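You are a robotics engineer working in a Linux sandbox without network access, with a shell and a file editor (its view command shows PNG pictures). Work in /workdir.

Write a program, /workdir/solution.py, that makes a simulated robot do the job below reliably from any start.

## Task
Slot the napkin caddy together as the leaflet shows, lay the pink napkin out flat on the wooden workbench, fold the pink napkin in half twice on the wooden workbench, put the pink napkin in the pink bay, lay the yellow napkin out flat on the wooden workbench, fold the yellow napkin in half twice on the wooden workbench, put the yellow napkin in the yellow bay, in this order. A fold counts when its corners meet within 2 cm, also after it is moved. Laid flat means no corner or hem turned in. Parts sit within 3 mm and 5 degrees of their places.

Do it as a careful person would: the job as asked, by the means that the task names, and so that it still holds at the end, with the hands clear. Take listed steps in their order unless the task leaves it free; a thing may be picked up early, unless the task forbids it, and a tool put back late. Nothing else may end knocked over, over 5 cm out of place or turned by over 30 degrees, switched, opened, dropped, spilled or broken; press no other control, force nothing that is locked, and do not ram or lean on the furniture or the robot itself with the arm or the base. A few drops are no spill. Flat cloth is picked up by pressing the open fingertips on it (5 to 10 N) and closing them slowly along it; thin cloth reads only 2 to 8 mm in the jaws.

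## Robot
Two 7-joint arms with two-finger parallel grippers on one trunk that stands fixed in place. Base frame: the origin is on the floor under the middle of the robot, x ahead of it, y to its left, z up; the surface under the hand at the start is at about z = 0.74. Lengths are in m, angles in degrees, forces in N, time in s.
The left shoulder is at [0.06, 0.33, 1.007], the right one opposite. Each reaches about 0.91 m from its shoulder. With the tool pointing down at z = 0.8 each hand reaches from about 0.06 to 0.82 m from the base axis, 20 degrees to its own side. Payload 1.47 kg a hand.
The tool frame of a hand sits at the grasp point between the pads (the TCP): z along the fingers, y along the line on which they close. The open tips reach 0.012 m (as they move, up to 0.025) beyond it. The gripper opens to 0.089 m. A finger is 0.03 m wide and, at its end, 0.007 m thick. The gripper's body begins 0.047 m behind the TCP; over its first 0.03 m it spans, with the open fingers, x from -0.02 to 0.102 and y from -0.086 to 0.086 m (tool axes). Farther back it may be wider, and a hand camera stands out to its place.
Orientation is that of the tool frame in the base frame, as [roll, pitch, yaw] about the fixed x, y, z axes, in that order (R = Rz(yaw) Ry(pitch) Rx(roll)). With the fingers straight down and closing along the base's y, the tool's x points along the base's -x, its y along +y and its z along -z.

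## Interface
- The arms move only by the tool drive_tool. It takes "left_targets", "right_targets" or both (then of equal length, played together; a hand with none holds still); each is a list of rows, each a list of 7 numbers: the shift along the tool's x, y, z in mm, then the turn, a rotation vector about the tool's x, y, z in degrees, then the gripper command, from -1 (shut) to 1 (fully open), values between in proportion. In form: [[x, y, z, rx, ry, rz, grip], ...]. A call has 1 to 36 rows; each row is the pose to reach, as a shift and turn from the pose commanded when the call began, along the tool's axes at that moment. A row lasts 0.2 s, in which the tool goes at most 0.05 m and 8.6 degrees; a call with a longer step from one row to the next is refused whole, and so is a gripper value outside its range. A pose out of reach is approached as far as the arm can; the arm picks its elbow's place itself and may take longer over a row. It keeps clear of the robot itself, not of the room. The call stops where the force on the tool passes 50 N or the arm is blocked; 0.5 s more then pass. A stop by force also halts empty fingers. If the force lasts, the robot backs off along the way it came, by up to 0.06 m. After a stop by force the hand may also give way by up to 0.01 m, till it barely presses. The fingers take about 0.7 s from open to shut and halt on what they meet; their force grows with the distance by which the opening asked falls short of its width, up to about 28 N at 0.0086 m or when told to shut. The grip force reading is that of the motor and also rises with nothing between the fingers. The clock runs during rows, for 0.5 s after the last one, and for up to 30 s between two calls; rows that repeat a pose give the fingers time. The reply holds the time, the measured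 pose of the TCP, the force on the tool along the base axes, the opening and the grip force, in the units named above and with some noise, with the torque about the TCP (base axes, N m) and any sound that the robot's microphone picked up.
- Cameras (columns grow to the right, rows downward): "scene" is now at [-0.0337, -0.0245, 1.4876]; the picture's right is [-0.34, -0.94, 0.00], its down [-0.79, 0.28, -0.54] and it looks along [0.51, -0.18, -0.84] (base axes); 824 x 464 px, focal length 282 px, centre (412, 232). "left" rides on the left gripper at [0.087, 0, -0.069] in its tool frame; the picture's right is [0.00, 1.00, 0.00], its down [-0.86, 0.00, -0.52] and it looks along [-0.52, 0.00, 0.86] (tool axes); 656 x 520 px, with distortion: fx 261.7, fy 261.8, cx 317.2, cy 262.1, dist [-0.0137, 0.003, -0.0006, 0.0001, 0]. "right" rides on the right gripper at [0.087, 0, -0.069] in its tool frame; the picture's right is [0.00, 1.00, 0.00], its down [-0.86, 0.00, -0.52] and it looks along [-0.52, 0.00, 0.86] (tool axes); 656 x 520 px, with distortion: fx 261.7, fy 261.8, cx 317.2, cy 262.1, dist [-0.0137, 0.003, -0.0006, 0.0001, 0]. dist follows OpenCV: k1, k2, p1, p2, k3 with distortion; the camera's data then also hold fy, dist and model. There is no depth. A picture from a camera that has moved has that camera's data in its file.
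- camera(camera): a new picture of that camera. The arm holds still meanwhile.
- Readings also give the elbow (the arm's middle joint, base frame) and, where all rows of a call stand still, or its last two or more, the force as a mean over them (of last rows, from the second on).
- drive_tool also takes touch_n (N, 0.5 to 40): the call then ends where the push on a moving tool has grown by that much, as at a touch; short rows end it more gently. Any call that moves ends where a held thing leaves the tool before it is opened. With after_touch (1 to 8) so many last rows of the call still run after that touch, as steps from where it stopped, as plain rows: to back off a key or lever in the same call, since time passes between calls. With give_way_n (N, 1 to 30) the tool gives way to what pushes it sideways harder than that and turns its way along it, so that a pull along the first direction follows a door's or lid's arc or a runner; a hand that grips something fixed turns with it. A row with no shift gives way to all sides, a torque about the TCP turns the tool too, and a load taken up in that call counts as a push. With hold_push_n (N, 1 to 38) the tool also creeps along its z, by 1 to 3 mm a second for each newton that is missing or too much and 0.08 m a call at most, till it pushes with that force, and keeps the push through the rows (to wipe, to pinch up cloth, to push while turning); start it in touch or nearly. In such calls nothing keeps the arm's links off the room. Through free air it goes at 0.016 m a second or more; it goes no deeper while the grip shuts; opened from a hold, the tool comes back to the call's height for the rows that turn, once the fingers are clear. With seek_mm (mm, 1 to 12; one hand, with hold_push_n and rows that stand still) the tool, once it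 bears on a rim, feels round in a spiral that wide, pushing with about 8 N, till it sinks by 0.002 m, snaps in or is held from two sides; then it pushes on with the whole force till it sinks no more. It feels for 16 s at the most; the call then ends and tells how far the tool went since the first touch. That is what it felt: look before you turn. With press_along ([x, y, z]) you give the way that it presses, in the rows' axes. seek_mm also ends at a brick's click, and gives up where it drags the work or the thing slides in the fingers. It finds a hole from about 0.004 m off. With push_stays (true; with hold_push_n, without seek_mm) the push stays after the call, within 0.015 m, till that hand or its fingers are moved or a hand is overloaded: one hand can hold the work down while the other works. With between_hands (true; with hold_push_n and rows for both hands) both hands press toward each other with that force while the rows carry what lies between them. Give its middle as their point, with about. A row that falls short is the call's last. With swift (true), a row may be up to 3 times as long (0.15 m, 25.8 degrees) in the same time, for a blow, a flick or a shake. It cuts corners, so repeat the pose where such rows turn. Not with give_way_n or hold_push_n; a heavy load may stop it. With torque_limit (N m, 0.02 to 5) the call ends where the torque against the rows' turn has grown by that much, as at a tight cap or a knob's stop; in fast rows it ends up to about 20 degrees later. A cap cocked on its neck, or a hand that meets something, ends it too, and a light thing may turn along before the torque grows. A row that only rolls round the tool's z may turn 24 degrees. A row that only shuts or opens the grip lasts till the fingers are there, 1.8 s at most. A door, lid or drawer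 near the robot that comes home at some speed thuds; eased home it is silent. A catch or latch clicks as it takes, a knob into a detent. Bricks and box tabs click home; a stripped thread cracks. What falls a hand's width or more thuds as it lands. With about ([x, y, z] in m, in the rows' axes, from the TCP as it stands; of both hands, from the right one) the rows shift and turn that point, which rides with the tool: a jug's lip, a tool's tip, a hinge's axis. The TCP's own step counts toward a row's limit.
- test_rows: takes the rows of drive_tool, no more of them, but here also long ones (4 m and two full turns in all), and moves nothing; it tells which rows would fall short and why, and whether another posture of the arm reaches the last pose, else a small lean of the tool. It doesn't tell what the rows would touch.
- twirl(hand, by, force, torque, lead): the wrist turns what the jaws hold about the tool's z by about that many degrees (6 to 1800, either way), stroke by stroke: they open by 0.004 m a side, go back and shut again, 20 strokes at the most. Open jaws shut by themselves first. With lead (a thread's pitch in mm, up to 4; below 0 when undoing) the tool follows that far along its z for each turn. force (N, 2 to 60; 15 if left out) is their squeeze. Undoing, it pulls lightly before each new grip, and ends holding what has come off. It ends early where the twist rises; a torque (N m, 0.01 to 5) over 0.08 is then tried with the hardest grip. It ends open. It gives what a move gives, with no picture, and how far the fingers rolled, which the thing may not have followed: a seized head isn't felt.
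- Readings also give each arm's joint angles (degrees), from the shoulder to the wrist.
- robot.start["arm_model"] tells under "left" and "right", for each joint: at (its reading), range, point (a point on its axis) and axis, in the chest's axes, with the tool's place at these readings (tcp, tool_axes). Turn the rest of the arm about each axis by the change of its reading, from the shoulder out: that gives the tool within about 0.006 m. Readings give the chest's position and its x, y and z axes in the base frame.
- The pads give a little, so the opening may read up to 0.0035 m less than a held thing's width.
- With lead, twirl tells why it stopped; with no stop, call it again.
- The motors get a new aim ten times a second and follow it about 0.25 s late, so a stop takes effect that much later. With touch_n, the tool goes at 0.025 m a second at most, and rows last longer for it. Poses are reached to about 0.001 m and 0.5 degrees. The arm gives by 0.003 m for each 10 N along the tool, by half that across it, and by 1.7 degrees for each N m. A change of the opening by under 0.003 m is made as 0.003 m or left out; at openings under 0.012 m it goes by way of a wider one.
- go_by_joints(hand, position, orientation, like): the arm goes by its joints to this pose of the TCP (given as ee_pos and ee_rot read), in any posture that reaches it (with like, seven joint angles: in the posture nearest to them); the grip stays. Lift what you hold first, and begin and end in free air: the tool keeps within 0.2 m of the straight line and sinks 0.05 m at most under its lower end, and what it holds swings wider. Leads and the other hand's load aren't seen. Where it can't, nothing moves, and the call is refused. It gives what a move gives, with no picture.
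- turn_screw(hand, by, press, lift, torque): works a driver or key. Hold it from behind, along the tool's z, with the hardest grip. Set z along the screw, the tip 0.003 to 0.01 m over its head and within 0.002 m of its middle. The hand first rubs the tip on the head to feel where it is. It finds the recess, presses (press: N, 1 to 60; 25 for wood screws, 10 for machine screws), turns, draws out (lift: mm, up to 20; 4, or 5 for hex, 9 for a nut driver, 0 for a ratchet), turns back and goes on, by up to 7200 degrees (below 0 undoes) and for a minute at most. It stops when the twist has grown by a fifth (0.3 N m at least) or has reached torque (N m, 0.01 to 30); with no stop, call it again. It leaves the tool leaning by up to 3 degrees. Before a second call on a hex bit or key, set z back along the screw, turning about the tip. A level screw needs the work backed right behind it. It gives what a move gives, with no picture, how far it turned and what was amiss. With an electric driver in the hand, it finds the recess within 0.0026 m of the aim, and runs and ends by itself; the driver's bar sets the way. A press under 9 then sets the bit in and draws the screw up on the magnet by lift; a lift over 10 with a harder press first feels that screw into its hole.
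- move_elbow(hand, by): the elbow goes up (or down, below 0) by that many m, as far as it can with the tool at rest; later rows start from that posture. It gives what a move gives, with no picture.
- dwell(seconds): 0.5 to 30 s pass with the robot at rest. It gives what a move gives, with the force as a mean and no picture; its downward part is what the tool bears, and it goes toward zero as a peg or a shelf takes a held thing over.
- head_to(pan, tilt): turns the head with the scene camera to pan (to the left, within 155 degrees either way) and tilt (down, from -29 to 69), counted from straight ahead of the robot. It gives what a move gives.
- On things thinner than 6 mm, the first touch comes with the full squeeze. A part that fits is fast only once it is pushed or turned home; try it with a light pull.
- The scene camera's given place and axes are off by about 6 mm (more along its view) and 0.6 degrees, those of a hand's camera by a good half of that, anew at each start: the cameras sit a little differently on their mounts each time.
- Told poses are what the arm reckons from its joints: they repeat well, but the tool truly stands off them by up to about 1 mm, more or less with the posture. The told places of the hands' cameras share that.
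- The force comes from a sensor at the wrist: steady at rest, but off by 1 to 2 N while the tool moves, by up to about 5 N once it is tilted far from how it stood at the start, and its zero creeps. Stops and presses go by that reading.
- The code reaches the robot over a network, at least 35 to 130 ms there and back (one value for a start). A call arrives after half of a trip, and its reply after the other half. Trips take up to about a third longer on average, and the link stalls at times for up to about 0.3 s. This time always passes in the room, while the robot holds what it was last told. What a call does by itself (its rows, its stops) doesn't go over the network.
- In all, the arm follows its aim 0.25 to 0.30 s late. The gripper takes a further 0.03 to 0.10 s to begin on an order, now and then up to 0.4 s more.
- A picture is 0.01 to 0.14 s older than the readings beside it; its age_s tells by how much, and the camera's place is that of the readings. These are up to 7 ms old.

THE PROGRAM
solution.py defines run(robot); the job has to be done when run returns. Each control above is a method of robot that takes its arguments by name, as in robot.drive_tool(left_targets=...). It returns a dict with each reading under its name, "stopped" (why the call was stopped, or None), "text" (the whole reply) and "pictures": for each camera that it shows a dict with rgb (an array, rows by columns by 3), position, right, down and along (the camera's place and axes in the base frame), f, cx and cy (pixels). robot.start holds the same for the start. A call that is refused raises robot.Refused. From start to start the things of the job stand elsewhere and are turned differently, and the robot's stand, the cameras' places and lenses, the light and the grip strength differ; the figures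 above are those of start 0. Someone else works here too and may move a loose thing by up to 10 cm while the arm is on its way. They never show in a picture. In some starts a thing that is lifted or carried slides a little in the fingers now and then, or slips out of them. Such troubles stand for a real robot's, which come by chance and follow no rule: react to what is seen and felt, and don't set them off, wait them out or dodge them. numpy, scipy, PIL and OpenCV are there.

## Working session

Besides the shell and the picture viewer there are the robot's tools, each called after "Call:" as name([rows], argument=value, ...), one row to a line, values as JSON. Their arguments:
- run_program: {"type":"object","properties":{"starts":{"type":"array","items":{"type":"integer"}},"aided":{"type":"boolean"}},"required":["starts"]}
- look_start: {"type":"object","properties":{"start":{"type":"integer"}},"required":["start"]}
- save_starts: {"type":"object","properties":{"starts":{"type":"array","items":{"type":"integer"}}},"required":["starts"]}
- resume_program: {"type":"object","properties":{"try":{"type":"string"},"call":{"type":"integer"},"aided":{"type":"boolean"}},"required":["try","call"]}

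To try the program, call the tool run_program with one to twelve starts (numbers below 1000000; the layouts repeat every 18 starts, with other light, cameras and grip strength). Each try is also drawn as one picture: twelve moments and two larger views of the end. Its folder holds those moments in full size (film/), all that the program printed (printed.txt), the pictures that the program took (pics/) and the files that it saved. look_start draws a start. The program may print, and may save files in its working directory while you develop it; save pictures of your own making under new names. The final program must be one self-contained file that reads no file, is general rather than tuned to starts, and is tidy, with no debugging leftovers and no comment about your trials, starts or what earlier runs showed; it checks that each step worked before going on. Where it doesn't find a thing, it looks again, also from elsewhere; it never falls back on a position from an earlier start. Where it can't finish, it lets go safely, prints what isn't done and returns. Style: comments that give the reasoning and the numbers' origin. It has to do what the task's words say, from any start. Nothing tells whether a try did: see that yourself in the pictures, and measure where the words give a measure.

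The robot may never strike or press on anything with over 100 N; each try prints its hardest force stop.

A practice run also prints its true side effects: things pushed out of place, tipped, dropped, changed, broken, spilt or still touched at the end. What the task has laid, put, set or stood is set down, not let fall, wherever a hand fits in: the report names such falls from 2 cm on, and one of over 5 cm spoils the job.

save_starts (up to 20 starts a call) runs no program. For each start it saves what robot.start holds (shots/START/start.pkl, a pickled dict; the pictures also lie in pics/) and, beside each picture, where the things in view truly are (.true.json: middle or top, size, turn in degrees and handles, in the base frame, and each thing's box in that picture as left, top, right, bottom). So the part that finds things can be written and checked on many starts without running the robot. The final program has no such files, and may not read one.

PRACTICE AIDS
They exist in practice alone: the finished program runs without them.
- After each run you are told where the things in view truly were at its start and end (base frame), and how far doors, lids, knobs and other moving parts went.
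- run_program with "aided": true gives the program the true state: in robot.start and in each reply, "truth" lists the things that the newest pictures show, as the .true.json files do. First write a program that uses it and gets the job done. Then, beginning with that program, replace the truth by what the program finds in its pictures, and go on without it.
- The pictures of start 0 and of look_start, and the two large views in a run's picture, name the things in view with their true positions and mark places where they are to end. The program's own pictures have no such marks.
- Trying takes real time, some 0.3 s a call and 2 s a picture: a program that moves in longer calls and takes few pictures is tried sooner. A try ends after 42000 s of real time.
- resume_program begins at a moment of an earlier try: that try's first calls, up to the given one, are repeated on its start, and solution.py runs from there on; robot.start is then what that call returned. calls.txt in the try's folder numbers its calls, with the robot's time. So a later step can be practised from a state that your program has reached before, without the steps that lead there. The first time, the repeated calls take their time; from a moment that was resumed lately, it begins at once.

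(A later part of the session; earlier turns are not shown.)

```bash
cd /workdir/dev; cat p1_core.py p2_camera.py p3_hands.py
```

```text
import itertools

import cv2
import numpy as np
from scipy import ndimage
from scipy.optimize import least_squares
from scipy.spatial import cKDTree
from scipy.spatial.transform import Rotation

HANDS = ("left", "right")
SHOULDER = {"left": np.array([0.06, 0.33]), "right": np.array([0.06, -0.33])}
FULL_GAP = 0.089                            # the gripper's widest opening
TIP_REACH = 0.025                           # beyond the TCP, at all openings up to 0.04
CAMERA_IN_TOOL = np.array([0.087, 0.0, -0.069])
FINGERS_DOWN = np.diag([-1.0, 1.0, -1.0])   # tool axes at yaw 0: the camera is on the robot's side
KEEP = np.nan                               # in a pose: leave this number as it is


class Failed(Exception):
    """A step that could not be done; the message says which."""


def unit(v):
    return np.asarray(v, float) / max(np.linalg.norm(v), 1e-12)


def heading(v):
    return np.degrees(np.arctan2(v[1], v[0]))


def direction(degrees):
    return np.array([np.cos(np.radians(degrees)), np.sin(np.radians(degrees))])


def wrap(degrees, period=360.0):
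    return (degrees + period / 2) % period - period / 2


def turn_z(degrees):
    return Rotation.from_euler("z", degrees, degrees=True).as_matrix()


def pose(xy=(KEEP, KEEP), z=KEEP, yaw=KEEP, pitch=KEEP, roll=KEEP, gap=KEEP):
    """A hand's pose as 7 numbers. Yaw is not wrapped, so that it also tells the wrist's winding;
    pitch leans the fingers to the camera's side, roll along the closing line; gap 0 is shut."""
    return np.array([xy[0], xy[1], z, yaw, pitch, roll, gap], float)


def tool_axes(q):
    return Rotation.from_euler("ZYX", [q[3], q[4], -q[5]], degrees=True).as_matrix() @ FINGERS_DOWN


def tip_reach(gap):
    """How far the fingertips stand out beyond the TCP, measured by touching the bench."""
    return np.interp(gap, (0, 0.02, 0.04, 0.06, FULL_GAP), (0.0247, 0.0257, 0.0242, 0.0214, 0.0122))


def wrist_middle(hand, xy):
    """The yaw at which the last joint is in the middle of its range: camera away from the shoulder."""
    return heading(np.asarray(xy[:2]) - SHOULDER[hand]) + (180.0 if hand == "left" else -180.0)


class Arms:
    """Moves the hands through poses in the base frame and keeps the newest readings."""

    def __init__(self, robot):
        self.robot = robot
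        self.reading = robot.start if "left_ee_pos" in robot.start else robot.dwell(seconds=0.5)
        self.gap = {h: self.opening(h) * (self.opening(h) > 0.012) for h in HANDS}
        self.aim = {h: self.at(h) for h in HANDS}

    def opening(self, hand):
        return self.reading[hand + "_opening"]

    def force(self, hand):
        return np.array(self.reading.get(hand + "_mean force", self.reading[hand + "_contact_force"]))

    def push(self, hands, newtons):
        """What hands that are in free air now will read when they press down so hard: the zero creeps by up to 3 N."""
        return newtons + float(np.clip(np.mean([self.force(h)[2] for h in hands]), 1 - newtons, 4))

    def torque(self, hand):
        return np.array(self.reading[hand + "_ft_torque"])

    def axes(self, hand):
        return Rotation.from_euler("xyz", self.reading[hand + "_ee_rot"], degrees=True).as_matrix()

    def at(self, hand):
        """The measured pose, with the yaw unwrapped by the last joint's angle."""
        place = np.array(self.reading[hand + "_ee_pos"])
        yaw, pitch, roll = Rotation.from_matrix(self.axes(hand) @ FINGERS_DOWN).as_euler("ZYX", degrees=True)
        wrist = self.reading[hand + "_joint angles"][6]
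        near = wrist_middle(hand, place) + (wrist if hand == "left" else -wrist)
        return pose(place, place[2], near + wrap(yaw - near), pitch, -roll, self.gap[hand])

    def arrived(self, hand, planned=None):
        """Keeps track of the commanded pose, from which rows count. The tool lands up to 0.5 mm and
        0.25 degrees beside it, anew each time, so the readings only correct it by a third."""
        self.aim[hand] = self.at(hand)
        if planned is not None:
            off = self.aim[hand] - planned
            if np.abs(off[:3]).max() < 0.0015 and np.abs(off[3:6]).max() < 0.7:
                self.aim[hand] = planned + off / 3

    def rows(self, hand, poses):
        origin, axes = self.aim[hand][:3], tool_axes(self.aim[hand])
        return [[*(axes.T @ (q[:3] - origin) * 1000),
                 *Rotation.from_matrix(axes.T @ tool_axes(q)).as_rotvec(degrees=True),
                 float(np.clip(2 * q[6] / FULL_GAP - 1, -1, 1))] for q in poses]

    def sample(self, paths, step, turn):
        """Cuts the hands' paths into rows that are played together. The gap changes at the
        start of a leg, since in-between openings under 12 mm make the fingers open again."""
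        last = {h: self.aim[h] for h in paths}
        samples = {h: [] for h in paths}
        for leg in zip(*paths.values()):
            goal = {h: np.where(np.isnan(q), last[h], q) for h, q in zip(paths, leg)}
            change = [goal[h] - last[h] for h in paths]
            count = max(max(np.linalg.norm(d[:3]) / step, np.linalg.norm(d[3:6]) / turn) for d in change)
            count = max(1, int(np.ceil(count - 1e-6)))
            for h in paths:
                part = np.linspace(last[h], goal[h], count + 1)[1:]
                part[:, 6] = goal[h][6]
                samples[h].extend(part)
            last = goal
        return samples

    def move(self, paths, step=0.04, turn=7.0, again=True, **options):
        """Plays {hand: [poses]}; step and turn are per row of 0.2 s. Returns why it stopped, or None."""
        rest = paths
        while all(rest.values()):
            # A call has 36 rows. The rest is cut anew, since a hand may have fallen short.
            samples = self.sample(rest, step, turn)
            part, rest = {h: samples[h][:36] for h in paths}, {h: samples[h][36:] for h in paths}
            self.reading = self.robot.drive_tool(**{h + "_targets": self.rows(h, part[h]) for h in paths}, **options)
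            for h in paths:
                self.gap[h] = part[h][-1][6]
                self.arrived(h, None if self.reading["stopped"] else part[h][-1])
            if self.reading["stopped"]:
                return self.reading["stopped"]
        # After a press the commanded pose lies some mm inside the work, so the next move falls short once.
        ends = {h: [samples[h][-1]] for h in paths}
        if again and not options and any(np.linalg.norm(self.aim[h][:3] - ends[h][0][:3]) > 0.003 for h in paths):
            return self.move(ends, again=False)
        return None

    def go(self, hand, *poses, **options):
        return self.move({hand: poses}, **options)

    def shift(self, hand, by, **options):
        goal = self.aim[hand].copy()
        goal[:3] += by
        return self.go(hand, goal, **options)

    def still(self, gaps, **options):
        """Rows that stand still and only set the gaps: {hand: [gap, ...]}."""
        rows = {h + "_targets": [[0] * 6 + [float(np.clip(2 * g / FULL_GAP - 1, -1, 1))] for g in gaps[h]] for h in gaps}
        self.reading = self.robot.drive_tool(**rows, **options)
        for h in gaps:
            self.gap[h] = self.aim[h][6] = gaps[h][-1]
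            self.arrived(h, None if options else self.aim[h])
        return self.reading["stopped"]

    def swing(self, hand, goal):
        """To a pose by the joints, elbow straight up. Rows alone let the elbow wander, and near the
        shoulder that can leave the first joint at its end."""
        mirror = 1 if hand == "right" else -1
        like = [mirror * heading(goal[:2] - SHOULDER[hand]), 20, 0, 100, 0, 70, mirror * (wrist_middle(hand, goal) - goal[3])]
        turn = Rotation.from_matrix(tool_axes(goal)).as_euler("xyz", degrees=True)
        try:
            self.reading = self.robot.go_by_joints(hand=hand, position=goal[:3].tolist(), orientation=turn.tolist(), like=like)
            self.arrived(hand, np.append(goal[:6], self.gap[hand]))
        except self.robot.Refused:
            self.go(hand, goal)

    def rest(self, seconds=0.5):
        self.reading = self.robot.dwell(seconds=seconds)

    def picture(self, camera):
        return self.robot.camera(camera=camera)["pictures"][camera]


class Frame:
    """A rigid placement: an origin and three axes (columns) in the base frame."""

    def __init__(self, origin, axes):
        self.origin, self.axes = np.array(origin, float), axes

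    @classmethod
    def level(cls, xy, z, yaw):
        return cls([xy[0], xy[1], z], turn_z(yaw))

    @property
    def xy(self):
        return self.origin[:2]

    @property
    def yaw(self):
        return heading(self.axes[:, 0])

    def out(self, local):
        return self.origin + np.asarray(local, float) @ self.axes.T

    def into(self, points):
        return (np.asarray(points, float) - self.origin) @ self.axes

    def nudged(self, six):
        """Shifted (mm) and turned (degrees) along and about its own axes."""
        return Frame(self.out(np.asarray(six[:3]) / 1000), self.axes @ Rotation.from_rotvec(six[3:], degrees=True).as_matrix())

    def carried(self, before, after):
        """Where this frame gets to if it rides on something that goes from before to after."""
        return Frame(after.out(before.into(self.origin)), after.axes @ before.axes.T @ self.axes)


class View:
    """One picture with its camera: maps between base-frame points and pixels."""

    def __init__(self, picture, camera="scene", mount=np.zeros(6)):
        self.rgb, self.camera = picture["rgb"], camera
        axes = np.column_stack([picture["right"], picture["down"], picture["along"]])
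        self.told = Frame(picture["position"], Rotation.from_matrix(axes).as_matrix())
        self.frame = self.told.nudged(mount)
        self.lens = np.array([[picture["f"], 0, picture["cx"]], [0, picture.get("fy", picture["f"]), picture["cy"]], [0, 0, 1]])
        self.dist = np.array(picture.get("dist", np.zeros(5)), float)
        self.smooth = cv2.GaussianBlur(self.rgb.astype(np.float32), (0, 0), 0.7)
        self.wood = wood_hue(self.rgb)

    def project(self, points):
        local = self.frame.into(points)
        depth = np.maximum(local[..., 2], 1e-4)
        x, y = np.clip(local[..., 0] / depth, -2, 2), np.clip(local[..., 1] / depth, -2, 2)
        k1, k2, p1, p2, k3 = self.dist
        r2 = x * x + y * y
        radial = 1 + r2 * (k1 + r2 * (k2 + r2 * k3))
        u = x * radial + 2 * p1 * x * y + p2 * (r2 + 2 * x * x)
        v = y * radial + p1 * (r2 + 2 * y * y) + 2 * p2 * x * y
        return np.stack([u * self.lens[0, 0] + self.lens[0, 2], v * self.lens[1, 1] + self.lens[1, 2]], -1)

    def sees(self, pixels):
        """True where a pixel is in the picture and clear of the hand's own wide-open fingers."""
        u, v = pixels[..., 0], pixels[..., 1]
        inside = (u > 1) & (v > 1) & (u < self.rgb.shape[1] - 2) & (v < self.rgb.shape[0] - 2)
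        if self.camera == "scene":
            return inside
        # The open fingers rise from row 440 to row 295, 85 to 190 px either side of the middle.
        side = np.abs(u - self.lens[0, 2])
        return inside & (v < 440) & ((v < 290) | (side < 75) | (side > 150 + 1.1 * (v - 290)))

    def rays(self, pixels):
        flat = cv2.undistortPoints(np.asarray(pixels, float).reshape(-1, 1, 2), self.lens, self.dist).reshape(-1, 2)
        return np.column_stack([flat, np.ones(len(flat))]) @ self.frame.axes.T

    def on_plane(self, pixels, z):
        rays = self.rays(pixels)
        return self.frame.origin + rays * ((z - self.frame.origin[2]) / rays[:, 2])[:, None]


class TopView:
    """A picture redrawn as a map of a level plane: rows run along x, columns along y."""

    def __init__(self, view, centre, half, z, cell=0.001):
        self.view, self.cell, self.z = view, cell, z
        self.corner = np.asarray(centre[:2]) - half
        count = (2 * np.broadcast_to(half, 2) / cell).astype(int)
        grid = self.place(np.moveaxis(np.indices(count), 0, -1))
        pixels = view.project(np.dstack([grid, np.full(count, z)])).astype(np.float32)
        self.rgb = cv2.remap(view.rgb, pixels[..., 0], pixels[..., 1], cv2.INTER_CUBIC)
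        self.seen = view.sees(pixels)
        self.wood = view.wood
        self.grid = grid

    def place(self, cells):
        return self.corner + np.asarray(cells) * self.cell

    def sample(self, image, places):
        cells = (np.asarray(places) - self.corner) / self.cell
        return ndimage.map_coordinates(image.astype(np.float32), np.moveaxis(cells, -1, 0), order=1)


def hues(rgb, blur=0.8):
    """Log ratios red/green and green/blue: shade leaves them alone, a colour cast only shifts them."""
    logs = np.log(cv2.GaussianBlur(rgb.astype(np.float32), (0, 0), blur) + 4.0)
    return logs[..., 0] - logs[..., 1], logs[..., 1] - logs[..., 2]


def wood_hue(rgb):
    """The bench's two ratios and its brightness in this picture; it is the commonest tan thing in view."""
    red, green = hues(rgb)
    tan = (red > 0.05) & (red < 0.4) & (green > 0.18) & (green < 0.58) & (rgb.max(2) > 60)
    if tan.sum() < 500:
        return 0.2, 0.37, 130.0
    return np.median(red[tan]), np.median(green[tan]), np.median(rgb[..., 1][tan])


def colour_masks(rgb, wood):
    """Sorts pixels by their ratios, counted from the bench's: pink is at (+0.4, -0.55), yellow at
    (0, +0.5), teal at (-1, -0.3), white and grey at (-0.18, -0.31). The cuts lie half way. In bright
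    light yellow clips in red and green, which takes it as far as (-0.3, +0.3), and pink clips in red."""
    red, green = hues(rgb)
    red, green, light = red - wood[0], green - wood[1], rgb[..., 1] / wood[2]
    lit = rgb.max(2) > 30
    plain = lit & (np.abs(red + 0.18) < 0.13) & (np.abs(green + 0.33) < 0.17)
    return {"pink": lit & (red - green > 0.45) & (red > 0.08) | (rgb[..., 0] > 250) & (rgb[..., 1] < 230) & (green < -0.48),
            "yellow": lit & (red - green < -0.25) & (red > -0.4) & (green > 0.22),
            "teal": lit & (red < -0.55) & (green < 0),
            "wood": lit & (np.abs(red) < 0.13) & (np.abs(green) < 0.17),
            "white": plain & (light > 0.95),
            "grey": plain & (light <= 0.95)}


BENCH = 0.74
TRAVEL_Z = 0.93             # a board in the hand then clears the divider's top (0.848) by 15 mm
PARKING = {"left": pose((0.27, 0.47), 1.0, 110.0, 0, 0), "right": pose((0.27, -0.55), 1.0, -110.0, 0, 0)}


def other(hand):
    return HANDS[hand == "left"]


def reach_left(hand, q):
    """Metres of reach to spare. From the arm model: the wrist's centre is 0.247 behind the TCP and
    0.076 beside the tool's axis, and upper arm and forearm span 0.645."""
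    along = tool_axes(q)[:, 2]
    wrist = q[:3] - 0.247 * along - [*SHOULDER[hand], 1.007]
    return 0.645 - np.hypot(np.linalg.norm(wrist - (wrist @ along) * along) - 0.076, wrist @ along)


def room_left(hand, q):
    """Metres to spare toward the shoulder: the elbow folds no further than to 0.18 from it at the
    bench's level, and to 0.12 at 0.3 above."""
    wrist = q[:2] - 0.247 * tool_axes(q)[:2, 2]
    return np.linalg.norm(wrist - SHOULDER[hand]) - np.interp(q[2], (0.766, 1.05), (0.18, 0.12))


def reachable(hand, q, room=0.005):
    return reach_left(hand, q) > 0.008 and room_left(hand, q) > room and abs(q[3] - wrist_middle(hand, q)) < 168


def wound(hand, xy, yaw, period=360.0):
    """Of the yaws that differ by whole periods, the one that leaves the wrist most room."""
    middle = wrist_middle(hand, xy)
    return middle + wrap(yaw - middle, period)


def pose_of(hand, tool, gap=0.0):
    """The pose in which a hand's tool has that frame."""
    yaw, pitch, roll = Rotation.from_matrix(tool.axes @ FINGERS_DOWN).as_euler("ZYX", degrees=True)
    return pose(tool.xy, tool.origin[2], wound(hand, tool.xy, yaw), pitch, -roll, gap)


def look_pose(hand, xy, height, yaw, pitch=13.0):
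    """The camera above a place, or as near to that as the arm gets. Leaning by 13 degrees puts
    the place in the middle of that part of the picture which the fingers leave free."""
    q = pose(xy, BENCH + height, yaw, pitch, 0, FULL_GAP)
    q[:3] -= tool_axes(q) @ CAMERA_IN_TOOL
    while reach_left(hand, q) < 0.015:
        q[:2] += 0.01 * unit(SHOULDER[hand] - q[:2])
    while room_left(hand, q) < 0.01:
        q[0] += 0.01
    return q


class Worker(Arms):
    """The arms with their cameras, and what has been learnt about the bench so far."""

    def __init__(self, robot):
        super().__init__(robot)
        self.mounts = {camera: np.zeros(6) for camera in (*HANDS, "scene")}
        self.parked = set()
        self.caddy = None
        self.last_seen = {}
        self.astray = None          # where a part left the hand short of its seat

    def tool(self, hand):
        return Frame(self.at(hand)[:3], self.axes(hand))

    def view(self, camera):
        return View(self.picture(camera), camera, self.mounts[camera])

    def travel(self, goals, height=TRAVEL_Z):
        """Empty hands go up, across and down to {hand: pose}."""
        self.parked -= set(goals)
        far = [h for h, q in goals.items() if np.linalg.norm(q[:2] - self.aim[h][:2]) > 0.1 or abs(q[3] - self.aim[h][3]) > 40]
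        low = [h for h in goals if self.aim[h][2] < (height if h in far else min(height, goals[h][2])) - 0.01]
        if low:
            self.move({h: [pose(z=height)] for h in low})
        for h in far:
            self.swing(h, np.where(np.arange(7) == 2, max(height, goals[h][2]), goals[h]))
        return self.move({h: [pose(q, max(q[2], self.aim[h][2]), *q[3:]), q, q] for h, q in goals.items()})

    def park(self, *hands):
        goals = {h: PARKING[h] for h in hands if h not in self.parked}
        if goals:
            self.travel(goals)
            self.parked |= set(goals)

    def look(self, hand, xy, height, yaw, pitch=13.0):
        """A picture from above a place, with the other hand out of the way."""
        self.park(other(hand))
        self.travel({hand: look_pose(hand, xy, height, yaw, pitch)})
        return self.view(hand)
```

```bash
cd /workdir/dev; cat p4_shapes.py p4b_stray.py
```

```text
# Sizes of the caddy's parts and trays, measured on close pictures. Each thing's frame lies in the
# middle of its underside, with x along its length; the base's x points from the pink bay to the yellow.
BASE_Z = BENCH + 0.008      # top of the base, on which the parts end up
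TRAY_Z = BENCH + 0.006      # floors of the trays
BAY_X = 0.0835              # bay middles, dowels and holes lie this far from the middle
SIDE_Y = 0.087              # a side's middle plane, from the base's axis
DOWEL_HEIGHT = 0.022        # where a dowel's tip has its full width
END_X = 0.167               # the end grooves
BOARD_PITCH = 0.06          # spacing of the boards in their tray
HOLE = 0.00345 * direction(np.arange(360, 0, -22.5)).T         # round a side's hole, clockwise

# Weights of red, green and blue that make a thing brighter than what lies round it.
CONTRAST = {"pink": (1, -1, 0), "yellow": (0.5, 0.5, -1), "white": (0, 0.5, 0.5), "grey": (-1, 0, 1),
            "teal": (-1, 1, 0), "wood on grey": (1, 0, -1), "wood on pink": (-1, 2, -1)}


def box(x, y, half_x, half_y):
    return np.array([x, y]) + np.array([[-1, -1], [1, -1], [1, 1], [-1, 1]]) * [half_x, half_y]


def edge(corners, height, contrast, spacing=0.004, closed=True):
    """Rows of (point, tangent, contrast weights) along a line that has the thing on its left."""
    ends = np.roll(corners, -1, 0) if closed else corners[1:]
    rows = []
    for a, b in zip(corners, ends):
        count = max(1, int(np.linalg.norm(b - a) / spacing))
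        for t in (np.arange(count) + 1) / (count + 1):
            x, y = a + t * (b - a)
            rows.append([x, y, height(x) if callable(height) else height, *unit(b - a), 0, *CONTRAST[contrast]])
    return np.array(rows)


class Shape:
    """How a thing looks from above: edges to measure by, and coloured patches, top above its underside, to search for."""

    def __init__(self, name, z, edges, patches, top=0.0):
        self.name, self.z, self.edges, self.patches, self.top = name, z, np.vstack(edges), patches, top


class Part(Shape):
    """A loose part. arch gives the height of its top along its length."""

    def __init__(self, name, colour, length, thickness, arch, edges, patches, top):
        super().__init__(name, TRAY_Z, edges, patches, top)
        self.colour, self.length, self.thickness, self.arch, self.height = colour, length, thickness, arch, arch(0)


def side_shape():
    """A side with its grooves toward +y: 362 x 12 x 32 mm, grooves 9 x 7 mm, holes of 6.8 mm."""
    inner = [[x + dx, y] for x in (END_X, 0, -END_X) for dx, y in ((0.0045, 0.006), (0.0045, -0.001), (-0.0045, -0.001), (-0.0045, 0.006))]
    outline = np.array([[-0.181, -0.006], [0.181, -0.006], [0.181, 0.006], *inner, [-0.181, 0.006]])
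    holes = [[x, 0] + HOLE for x in (-BAY_X, BAY_X)]
    grooves = [edge(np.array(inner[k:k + 4]), 0.032, "white", 0.0015, closed=False) for k in (0, 4, 8)]
    patches = [(("white",), box(0, 0, 0.18, 0.005), 1.0), (("white",), box(0, 0.022, 0.17, 0.005), -0.3),
               (("white",), box(0, -0.022, 0.17, 0.005), -0.3),
               (("white",), box(0.195, 0, 0.01, 0.005), -0.2), (("white",), box(-0.195, 0, 0.01, 0.005), -0.2),
               (("pink", "yellow"), box(0, 0, 0.17, 0.02), -2.0)]
    edges = [edge(outline, 0.032, "white"), *grooves, *(edge(h, 0.032, "white") for h in holes)]
    return Part("side", "white", 0.362, 0.012, lambda x: 0.032, edges, patches, 0.032)


def board_shape(name, height, contrast, in_tray=False):
    """A board of 175 x 8 mm whose top is an elliptic arch that drops by 24 mm to the ends.
    In the tray its ends are lost against the rim, so the floor's edges stand in for them."""
    def arch(x):
        return height - 0.024 * (1 - np.sqrt(max(1 - (x / 0.0875) ** 2, 0)))

    def both(start, stop, *style):
        return [edge(np.array([start, stop]) * s, *style, closed=False) for s in (1, -1)]
    faces = both([-0.082, -0.004], [0.082, -0.004], arch, contrast, 0.003)
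    if in_tray:
        ends = both([0.094, -0.022], [0.094, 0.022], 0, "grey", 0.003)
    else:
        ends = both([0.0875, -0.003], [0.0875, 0.003], height - 0.024, contrast, 0.0006)
    patches = [(("teal",), box(0, 0, 0.08, 0.02), 1.0)]         # only the divider is ever searched for by itself
    return Part(name, contrast.split()[0], 0.175, 0.008, arch, faces + ends, patches, 0.05)


BASE = Shape("caddy", BASE_Z,
             [edge(box(-BAY_X, 0, 0.078, 0.081), 0, "pink"), edge(box(BAY_X, 0, 0.078, 0.081), 0, "yellow")],
             [(("pink",), box(-BAY_X, 0, 0.076, 0.079), 0.5), (("yellow",), box(BAY_X, 0, 0.076, 0.079), 0.5),
              (("pink", "yellow"), box(0, 0.095, 0.17, 0.01), -0.2), (("pink", "yellow"), box(0, -0.095, 0.17, 0.01), -0.2)])
SIDE = side_shape()
DIVIDER = board_shape("divider", 0.1, "teal", in_tray=True)
END_BOARD = board_shape("end board", 0.06, "wood on grey", in_tray=True)

def caddy_shape():
    """The assembled caddy. Its walls hide the base's edges, so it is told by the sides' tops and the divider's."""
    edges, patches = [], [(("teal",), box(0, 0, 0.004, 0.075), 0.4)]
    for y in (-SIDE_Y, SIDE_Y):
        edges.append(edge(box(0, y, 0.181, 0.006), SIDE.height, "white"))
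        edges += [edge([x, y] + HOLE, SIDE.height, "white") for x in (-BAY_X, BAY_X)]
        patches += [(("white", "grey"), box(0, y, 0.18, 0.005), 0.5), (("white", "grey"), box(0, 1.3 * y, 0.17, 0.005), -0.2)]
        patches += [(("white", "grey"), box(x, y, 0.012, 0.005), -0.15) for x in (-0.195, 0.195)]
    arch = DIVIDER.edges[DIVIDER.edges[:, 2] > 0]
    edges.append(np.hstack([arch[:, :3] @ turn_z(90).T, arch[:, 3:6] @ turn_z(90).T, arch[:, 6:]]))
    return Shape("caddy", BASE_Z, edges, patches, SIDE.height)


CADDY = caddy_shape()
# The tray's x runs from the first end board to the divider; the boards stand across it.
BOARD_TRAY = Shape("board tray", TRAY_Z,
                   [edge(box(0, 0, 0.084, 0.094), 0, "grey")],
                   [(("grey", "teal"), box(0, 0, 0.082, 0.094), 0.8), (("teal",), box(0.072, 0, 0.012, 0.085), 0.4),
                    (("grey",), box(-0.095, 0, 0.01, 0.1), -0.3), (("grey", "teal"), box(-0.02, 0.107, 0.07, 0.01), -0.3),
                    (("grey", "teal"), box(-0.02, -0.107, 0.07, 0.01), -0.3)])


def search(view, shape, centre, half, cell=0.004):
    """Slides and turns a shape's patches over a top view. Returns the best level frame and its score."""
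    top = TopView(view, centre, half, shape.z + shape.top, cell)
    masks = colour_masks(top.rgb, top.wood)
    layers = [(np.any([masks[c] for c in colours], 0) & top.seen).astype(np.float32) for colours, _, _ in shape.patches]
    size = int(0.22 / cell)

    def best_at(yaw):
        score = 0
        for layer, (_, corners, weight) in zip(layers, shape.patches):
            kernel = np.zeros((2 * size + 1, 2 * size + 1), np.uint8)
            cells = corners @ turn_z(yaw)[:2, :2].T / cell + size
            cv2.fillPoly(kernel, [np.round(cells[:, ::-1] * 16).astype(np.int32)], 1, shift=4)
            score = score + weight * cv2.filter2D(layer, -1, kernel.astype(np.float32) / kernel.sum(), borderType=cv2.BORDER_CONSTANT)
        where = np.unravel_index(score.argmax(), score.shape)
        return score[where], yaw, top.place(where)

    rough = max(map(best_at, np.arange(-180, 180, 6.0)), key=lambda found: found[0])
    score, yaw, xy = max(map(best_at, rough[1] + np.arange(-4, 4.5, 1.0)), key=lambda found: found[0])
    return Frame.level(xy, shape.z, yaw), score


def edge_hits(view, shape, frame, reach):
    """Looks across each of a shape's edge points, within reach (m), for the sharpest fall in contrast.
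    Returns the points that have one, the pixels where it is, and the edge's normals there."""
    points = frame.out(shape.edges[:, :3])
    pixels = view.project(points)
    along = view.project(points + 0.001 * shape.edges[:, 3:6] @ frame.axes.T) - pixels
    normals = along[:, ::-1] * [-1, 1] / (np.linalg.norm(along, axis=1, keepdims=True) + 1e-9)
    span = np.clip(reach * view.lens[0, 0] / np.linalg.norm(points - view.frame.origin, axis=1), 1.5, 29)
    steps = np.arange(-30, 30.1, 0.2)
    probe = (pixels[:, None] + steps[:, None] * normals[:, None]).astype(np.float32)
    profile = np.einsum("nsc,nc->ns", cv2.remap(view.smooth, probe[..., 0], probe[..., 1], cv2.INTER_CUBIC), shape.edges[:, 6:])
    steps, fall = steps[5:-5], profile[:, :-10] - profile[:, 10:]
    fall[np.abs(steps) > span[:, None]] = 0
    offset = steps[fall.argmax(1)]
    inside = (pixels > 3).all(1) & (pixels < [view.rgb.shape[1] - 4, min(view.rgb.shape[0] - 4, 460)]).all(1)
    good = inside & (fall.max(1) > 7) & (np.abs(offset) < span - 0.3)     # 7 grey levels: well above the grain
    return shape.edges[good, :3], (pixels + offset[:, None] * normals)[good], normals[good]


def misses(view, frame, hits):
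    points, pixels, normals = hits
    return ((view.project(frame.out(points)) - pixels) * normals).sum(1)


def fit(view, shape, frame, doubt=(20, 20, 0, 0, 0, 10), reaches=(0.008, 0.003, 0.0012)):
    """Settles a shape on its edges. doubt tells how far (mm, degrees) each of the frame's six freedoms
    may be off. Returns the frame and the edge points that lie within 0.8 px of the picture's."""
    doubt, change = np.array(doubt, float), np.zeros(6)
    for reach in reaches:
        hits = edge_hits(view, shape, frame.nudged(change * doubt), reach)

        def residual(change):
            return np.concatenate([misses(view, frame.nudged(change * doubt), hits), 0.5 * change])
        change = least_squares(residual, change, loss="cauchy", f_scale=max(0.4, 250 * reach), max_nfev=40).x
    frame = frame.nudged(change * doubt)
    return frame, hits[0][np.abs(misses(view, frame, hits)) < 0.8]


def calibrate(pictures, base):
    """Finds how each hand's camera really sits on its mount, from several pictures of the base.
    The mounts are off by about 4 mm and 0.4 degrees, each told pose by 0.4 mm and 0.05 degrees.
    Returns the base, the mounts, and the most that any picture had to be shifted (mm)."""
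    views, hits = [], []
    for view in pictures:
        own, _ = fit(view, BASE, base, (20, 20, 5, 1, 1, 10), (0.02, 0.008, 0.003))
        found = edge_hits(view, BASE, own, 0.0015)
        good = np.abs(misses(view, own, found)) < 0.8
        if good.sum() > 100:            # a third of the base's edge points
            views.append(view)
            hits.append([part[good] for part in found])
    if min(sum(view.camera == h for view in views) for h in HANDS) < 4:
        return base, None, np.inf
    doubt = np.array([20, 20, 0.3, 0.03, 0.03, 10] + [4, 4, 5, 0.4, 0.4, 0.4] * 2 + [0.4, 0.4, 0.4, 0.05, 0.05, 0.05] * len(views))

    def residual(change):
        values = (change * doubt).reshape(-1, 6)
        frame = base.nudged(values[0])
        for view, own in zip(views, values[3:]):
            view.frame = view.told.nudged(values[1 + HANDS.index(view.camera)]).nudged(own)
        # Edges are found to 0.2 px, but neighbouring points err alike: each counts as 0.5 px.
        return np.concatenate([misses(view, frame, h) / 0.5 for view, h in zip(views, hits)] + [change])

    values = (least_squares(residual, np.zeros(len(doubt)), max_nfev=15).x * doubt).reshape(-1, 6)
    return base.nudged(values[0]), dict(zip(HANDS, values[1:3])), np.abs(values[3:, :3]).max()


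def upper_face(shape, lying):
    """Points on the rim of the face that a part turns upward, and the outward normals there."""
    half, y, rows = shape.length / 2, shape.thickness / 2, []
    for x in np.linspace(-0.87, 0.87, 7) * half:
        top = shape.arch(x)
        rows += [[x, y, top, 0, 0, 1], [x, y, 0, 0, 0, -1]] if lying else [[x, y, top, 0, 1, 0], [x, -y, top, 0, -1, 0]]
    for end, share in itertools.product((1, -1), (0.25, 0.5, 0.75)):
        top = shape.arch(half)
        rows.append([end * half, y, share * top, end, 0, 0] if lying else [end * half, (2 * share - 1) * y, top, end, 0, 0])
    return np.hsplit(np.array(rows), 2)


def stray_in(views, shape, near, unlikely):
    """The best match for a part that stands or lies near a frame, and its score up to 1; unlikely lists frames
    with what is taken off for being there. Birch has the bench's hue and is only a fifth brighter, so the
    part is told by its rim: many random placements are tried, and the best are bred ever more finely."""
    lights = [np.where(colour_masks(view.rgb, view.wood)[shape.colour], np.log((view.smooth[..., 1] + 1) / view.wood[2]), -2) for view in views]
    lights = [cv2.GaussianBlur(light.astype(np.float32), (0, 0), 0.6) for light in lights]
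    dice = np.random.default_rng(0)

    def placed(guesses):            # each is the part's middle, then its yaw, pitch and roll
        axes = Rotation.from_euler("ZYX", guesses[:, 3:], degrees=True).as_matrix()
        return guesses[:, :3] - axes[:, :, 2] * shape.height / 2, axes

    def scores(guesses, lying, step):
        (origins, axes), (points, normals) = placed(guesses), upper_face(shape, lying)
        pairs = [origins[:, None] + (points + s * normals) @ axes.transpose(0, 2, 1) for s in (-min(step, 0.004), step)]
        total = -1.0 * (origins[:, 2] < BENCH - 0.003)
        for view, light in zip(views, lights):
            pixels = [view.project(places).astype(np.float32) for places in pairs]
            inner, outer = (cv2.remap(light, at, None, cv2.INTER_LINEAR) for at in pixels)
            rise = np.maximum(inner - outer, -0.04) * view.sees(pixels[1])
            total += (rise / (np.abs(rise) + 0.07)).mean(1) / len(views)
        for frame, cost in unlikely:
            total -= cost * (np.abs(frame.into(guesses[:, :3])[:, :2]) < [shape.length / 2, 0.009]).all(1)
        return total

    found = []
    for lying, turn in ((False, 0), (True, 0), (True, 180)):
        z = BENCH + 0.022 + (shape.thickness if lying else shape.height) / 2
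        guesses = dice.normal([*near.xy, z, near.yaw + turn, 0, 90 * lying], [0.06, 0.06, 0.015, 12, 9, 14 * lying], (32000, 6))
        for step in np.geomspace(0.008, 0.001, 22):
            best = guesses[np.argsort(-scores(guesses, lying, step))[:200]]
            changes = dice.normal(0, step * np.array([0.4, 0.4, 0.5, 30 / shape.length, 45 / shape.length, 600 * lying]), (3000, 6))
            # The long edges match all along, so a third of the guesses jump that way to find the ends.
            changes[::3, :3] = dice.normal(0, 0.015, (1000, 1)) * np.repeat(placed(best)[1][:, :, 0], 5, 0)
            guesses = np.vstack([best, np.repeat(best, 15, 0) + changes])
        origins, axes = placed(best[:1])
        found.append((scores(best[:1], lying, 0.002)[0], len(found), Frame(origins[0], axes[0])))
    score, _, frame = max(found)
    return frame, score
```

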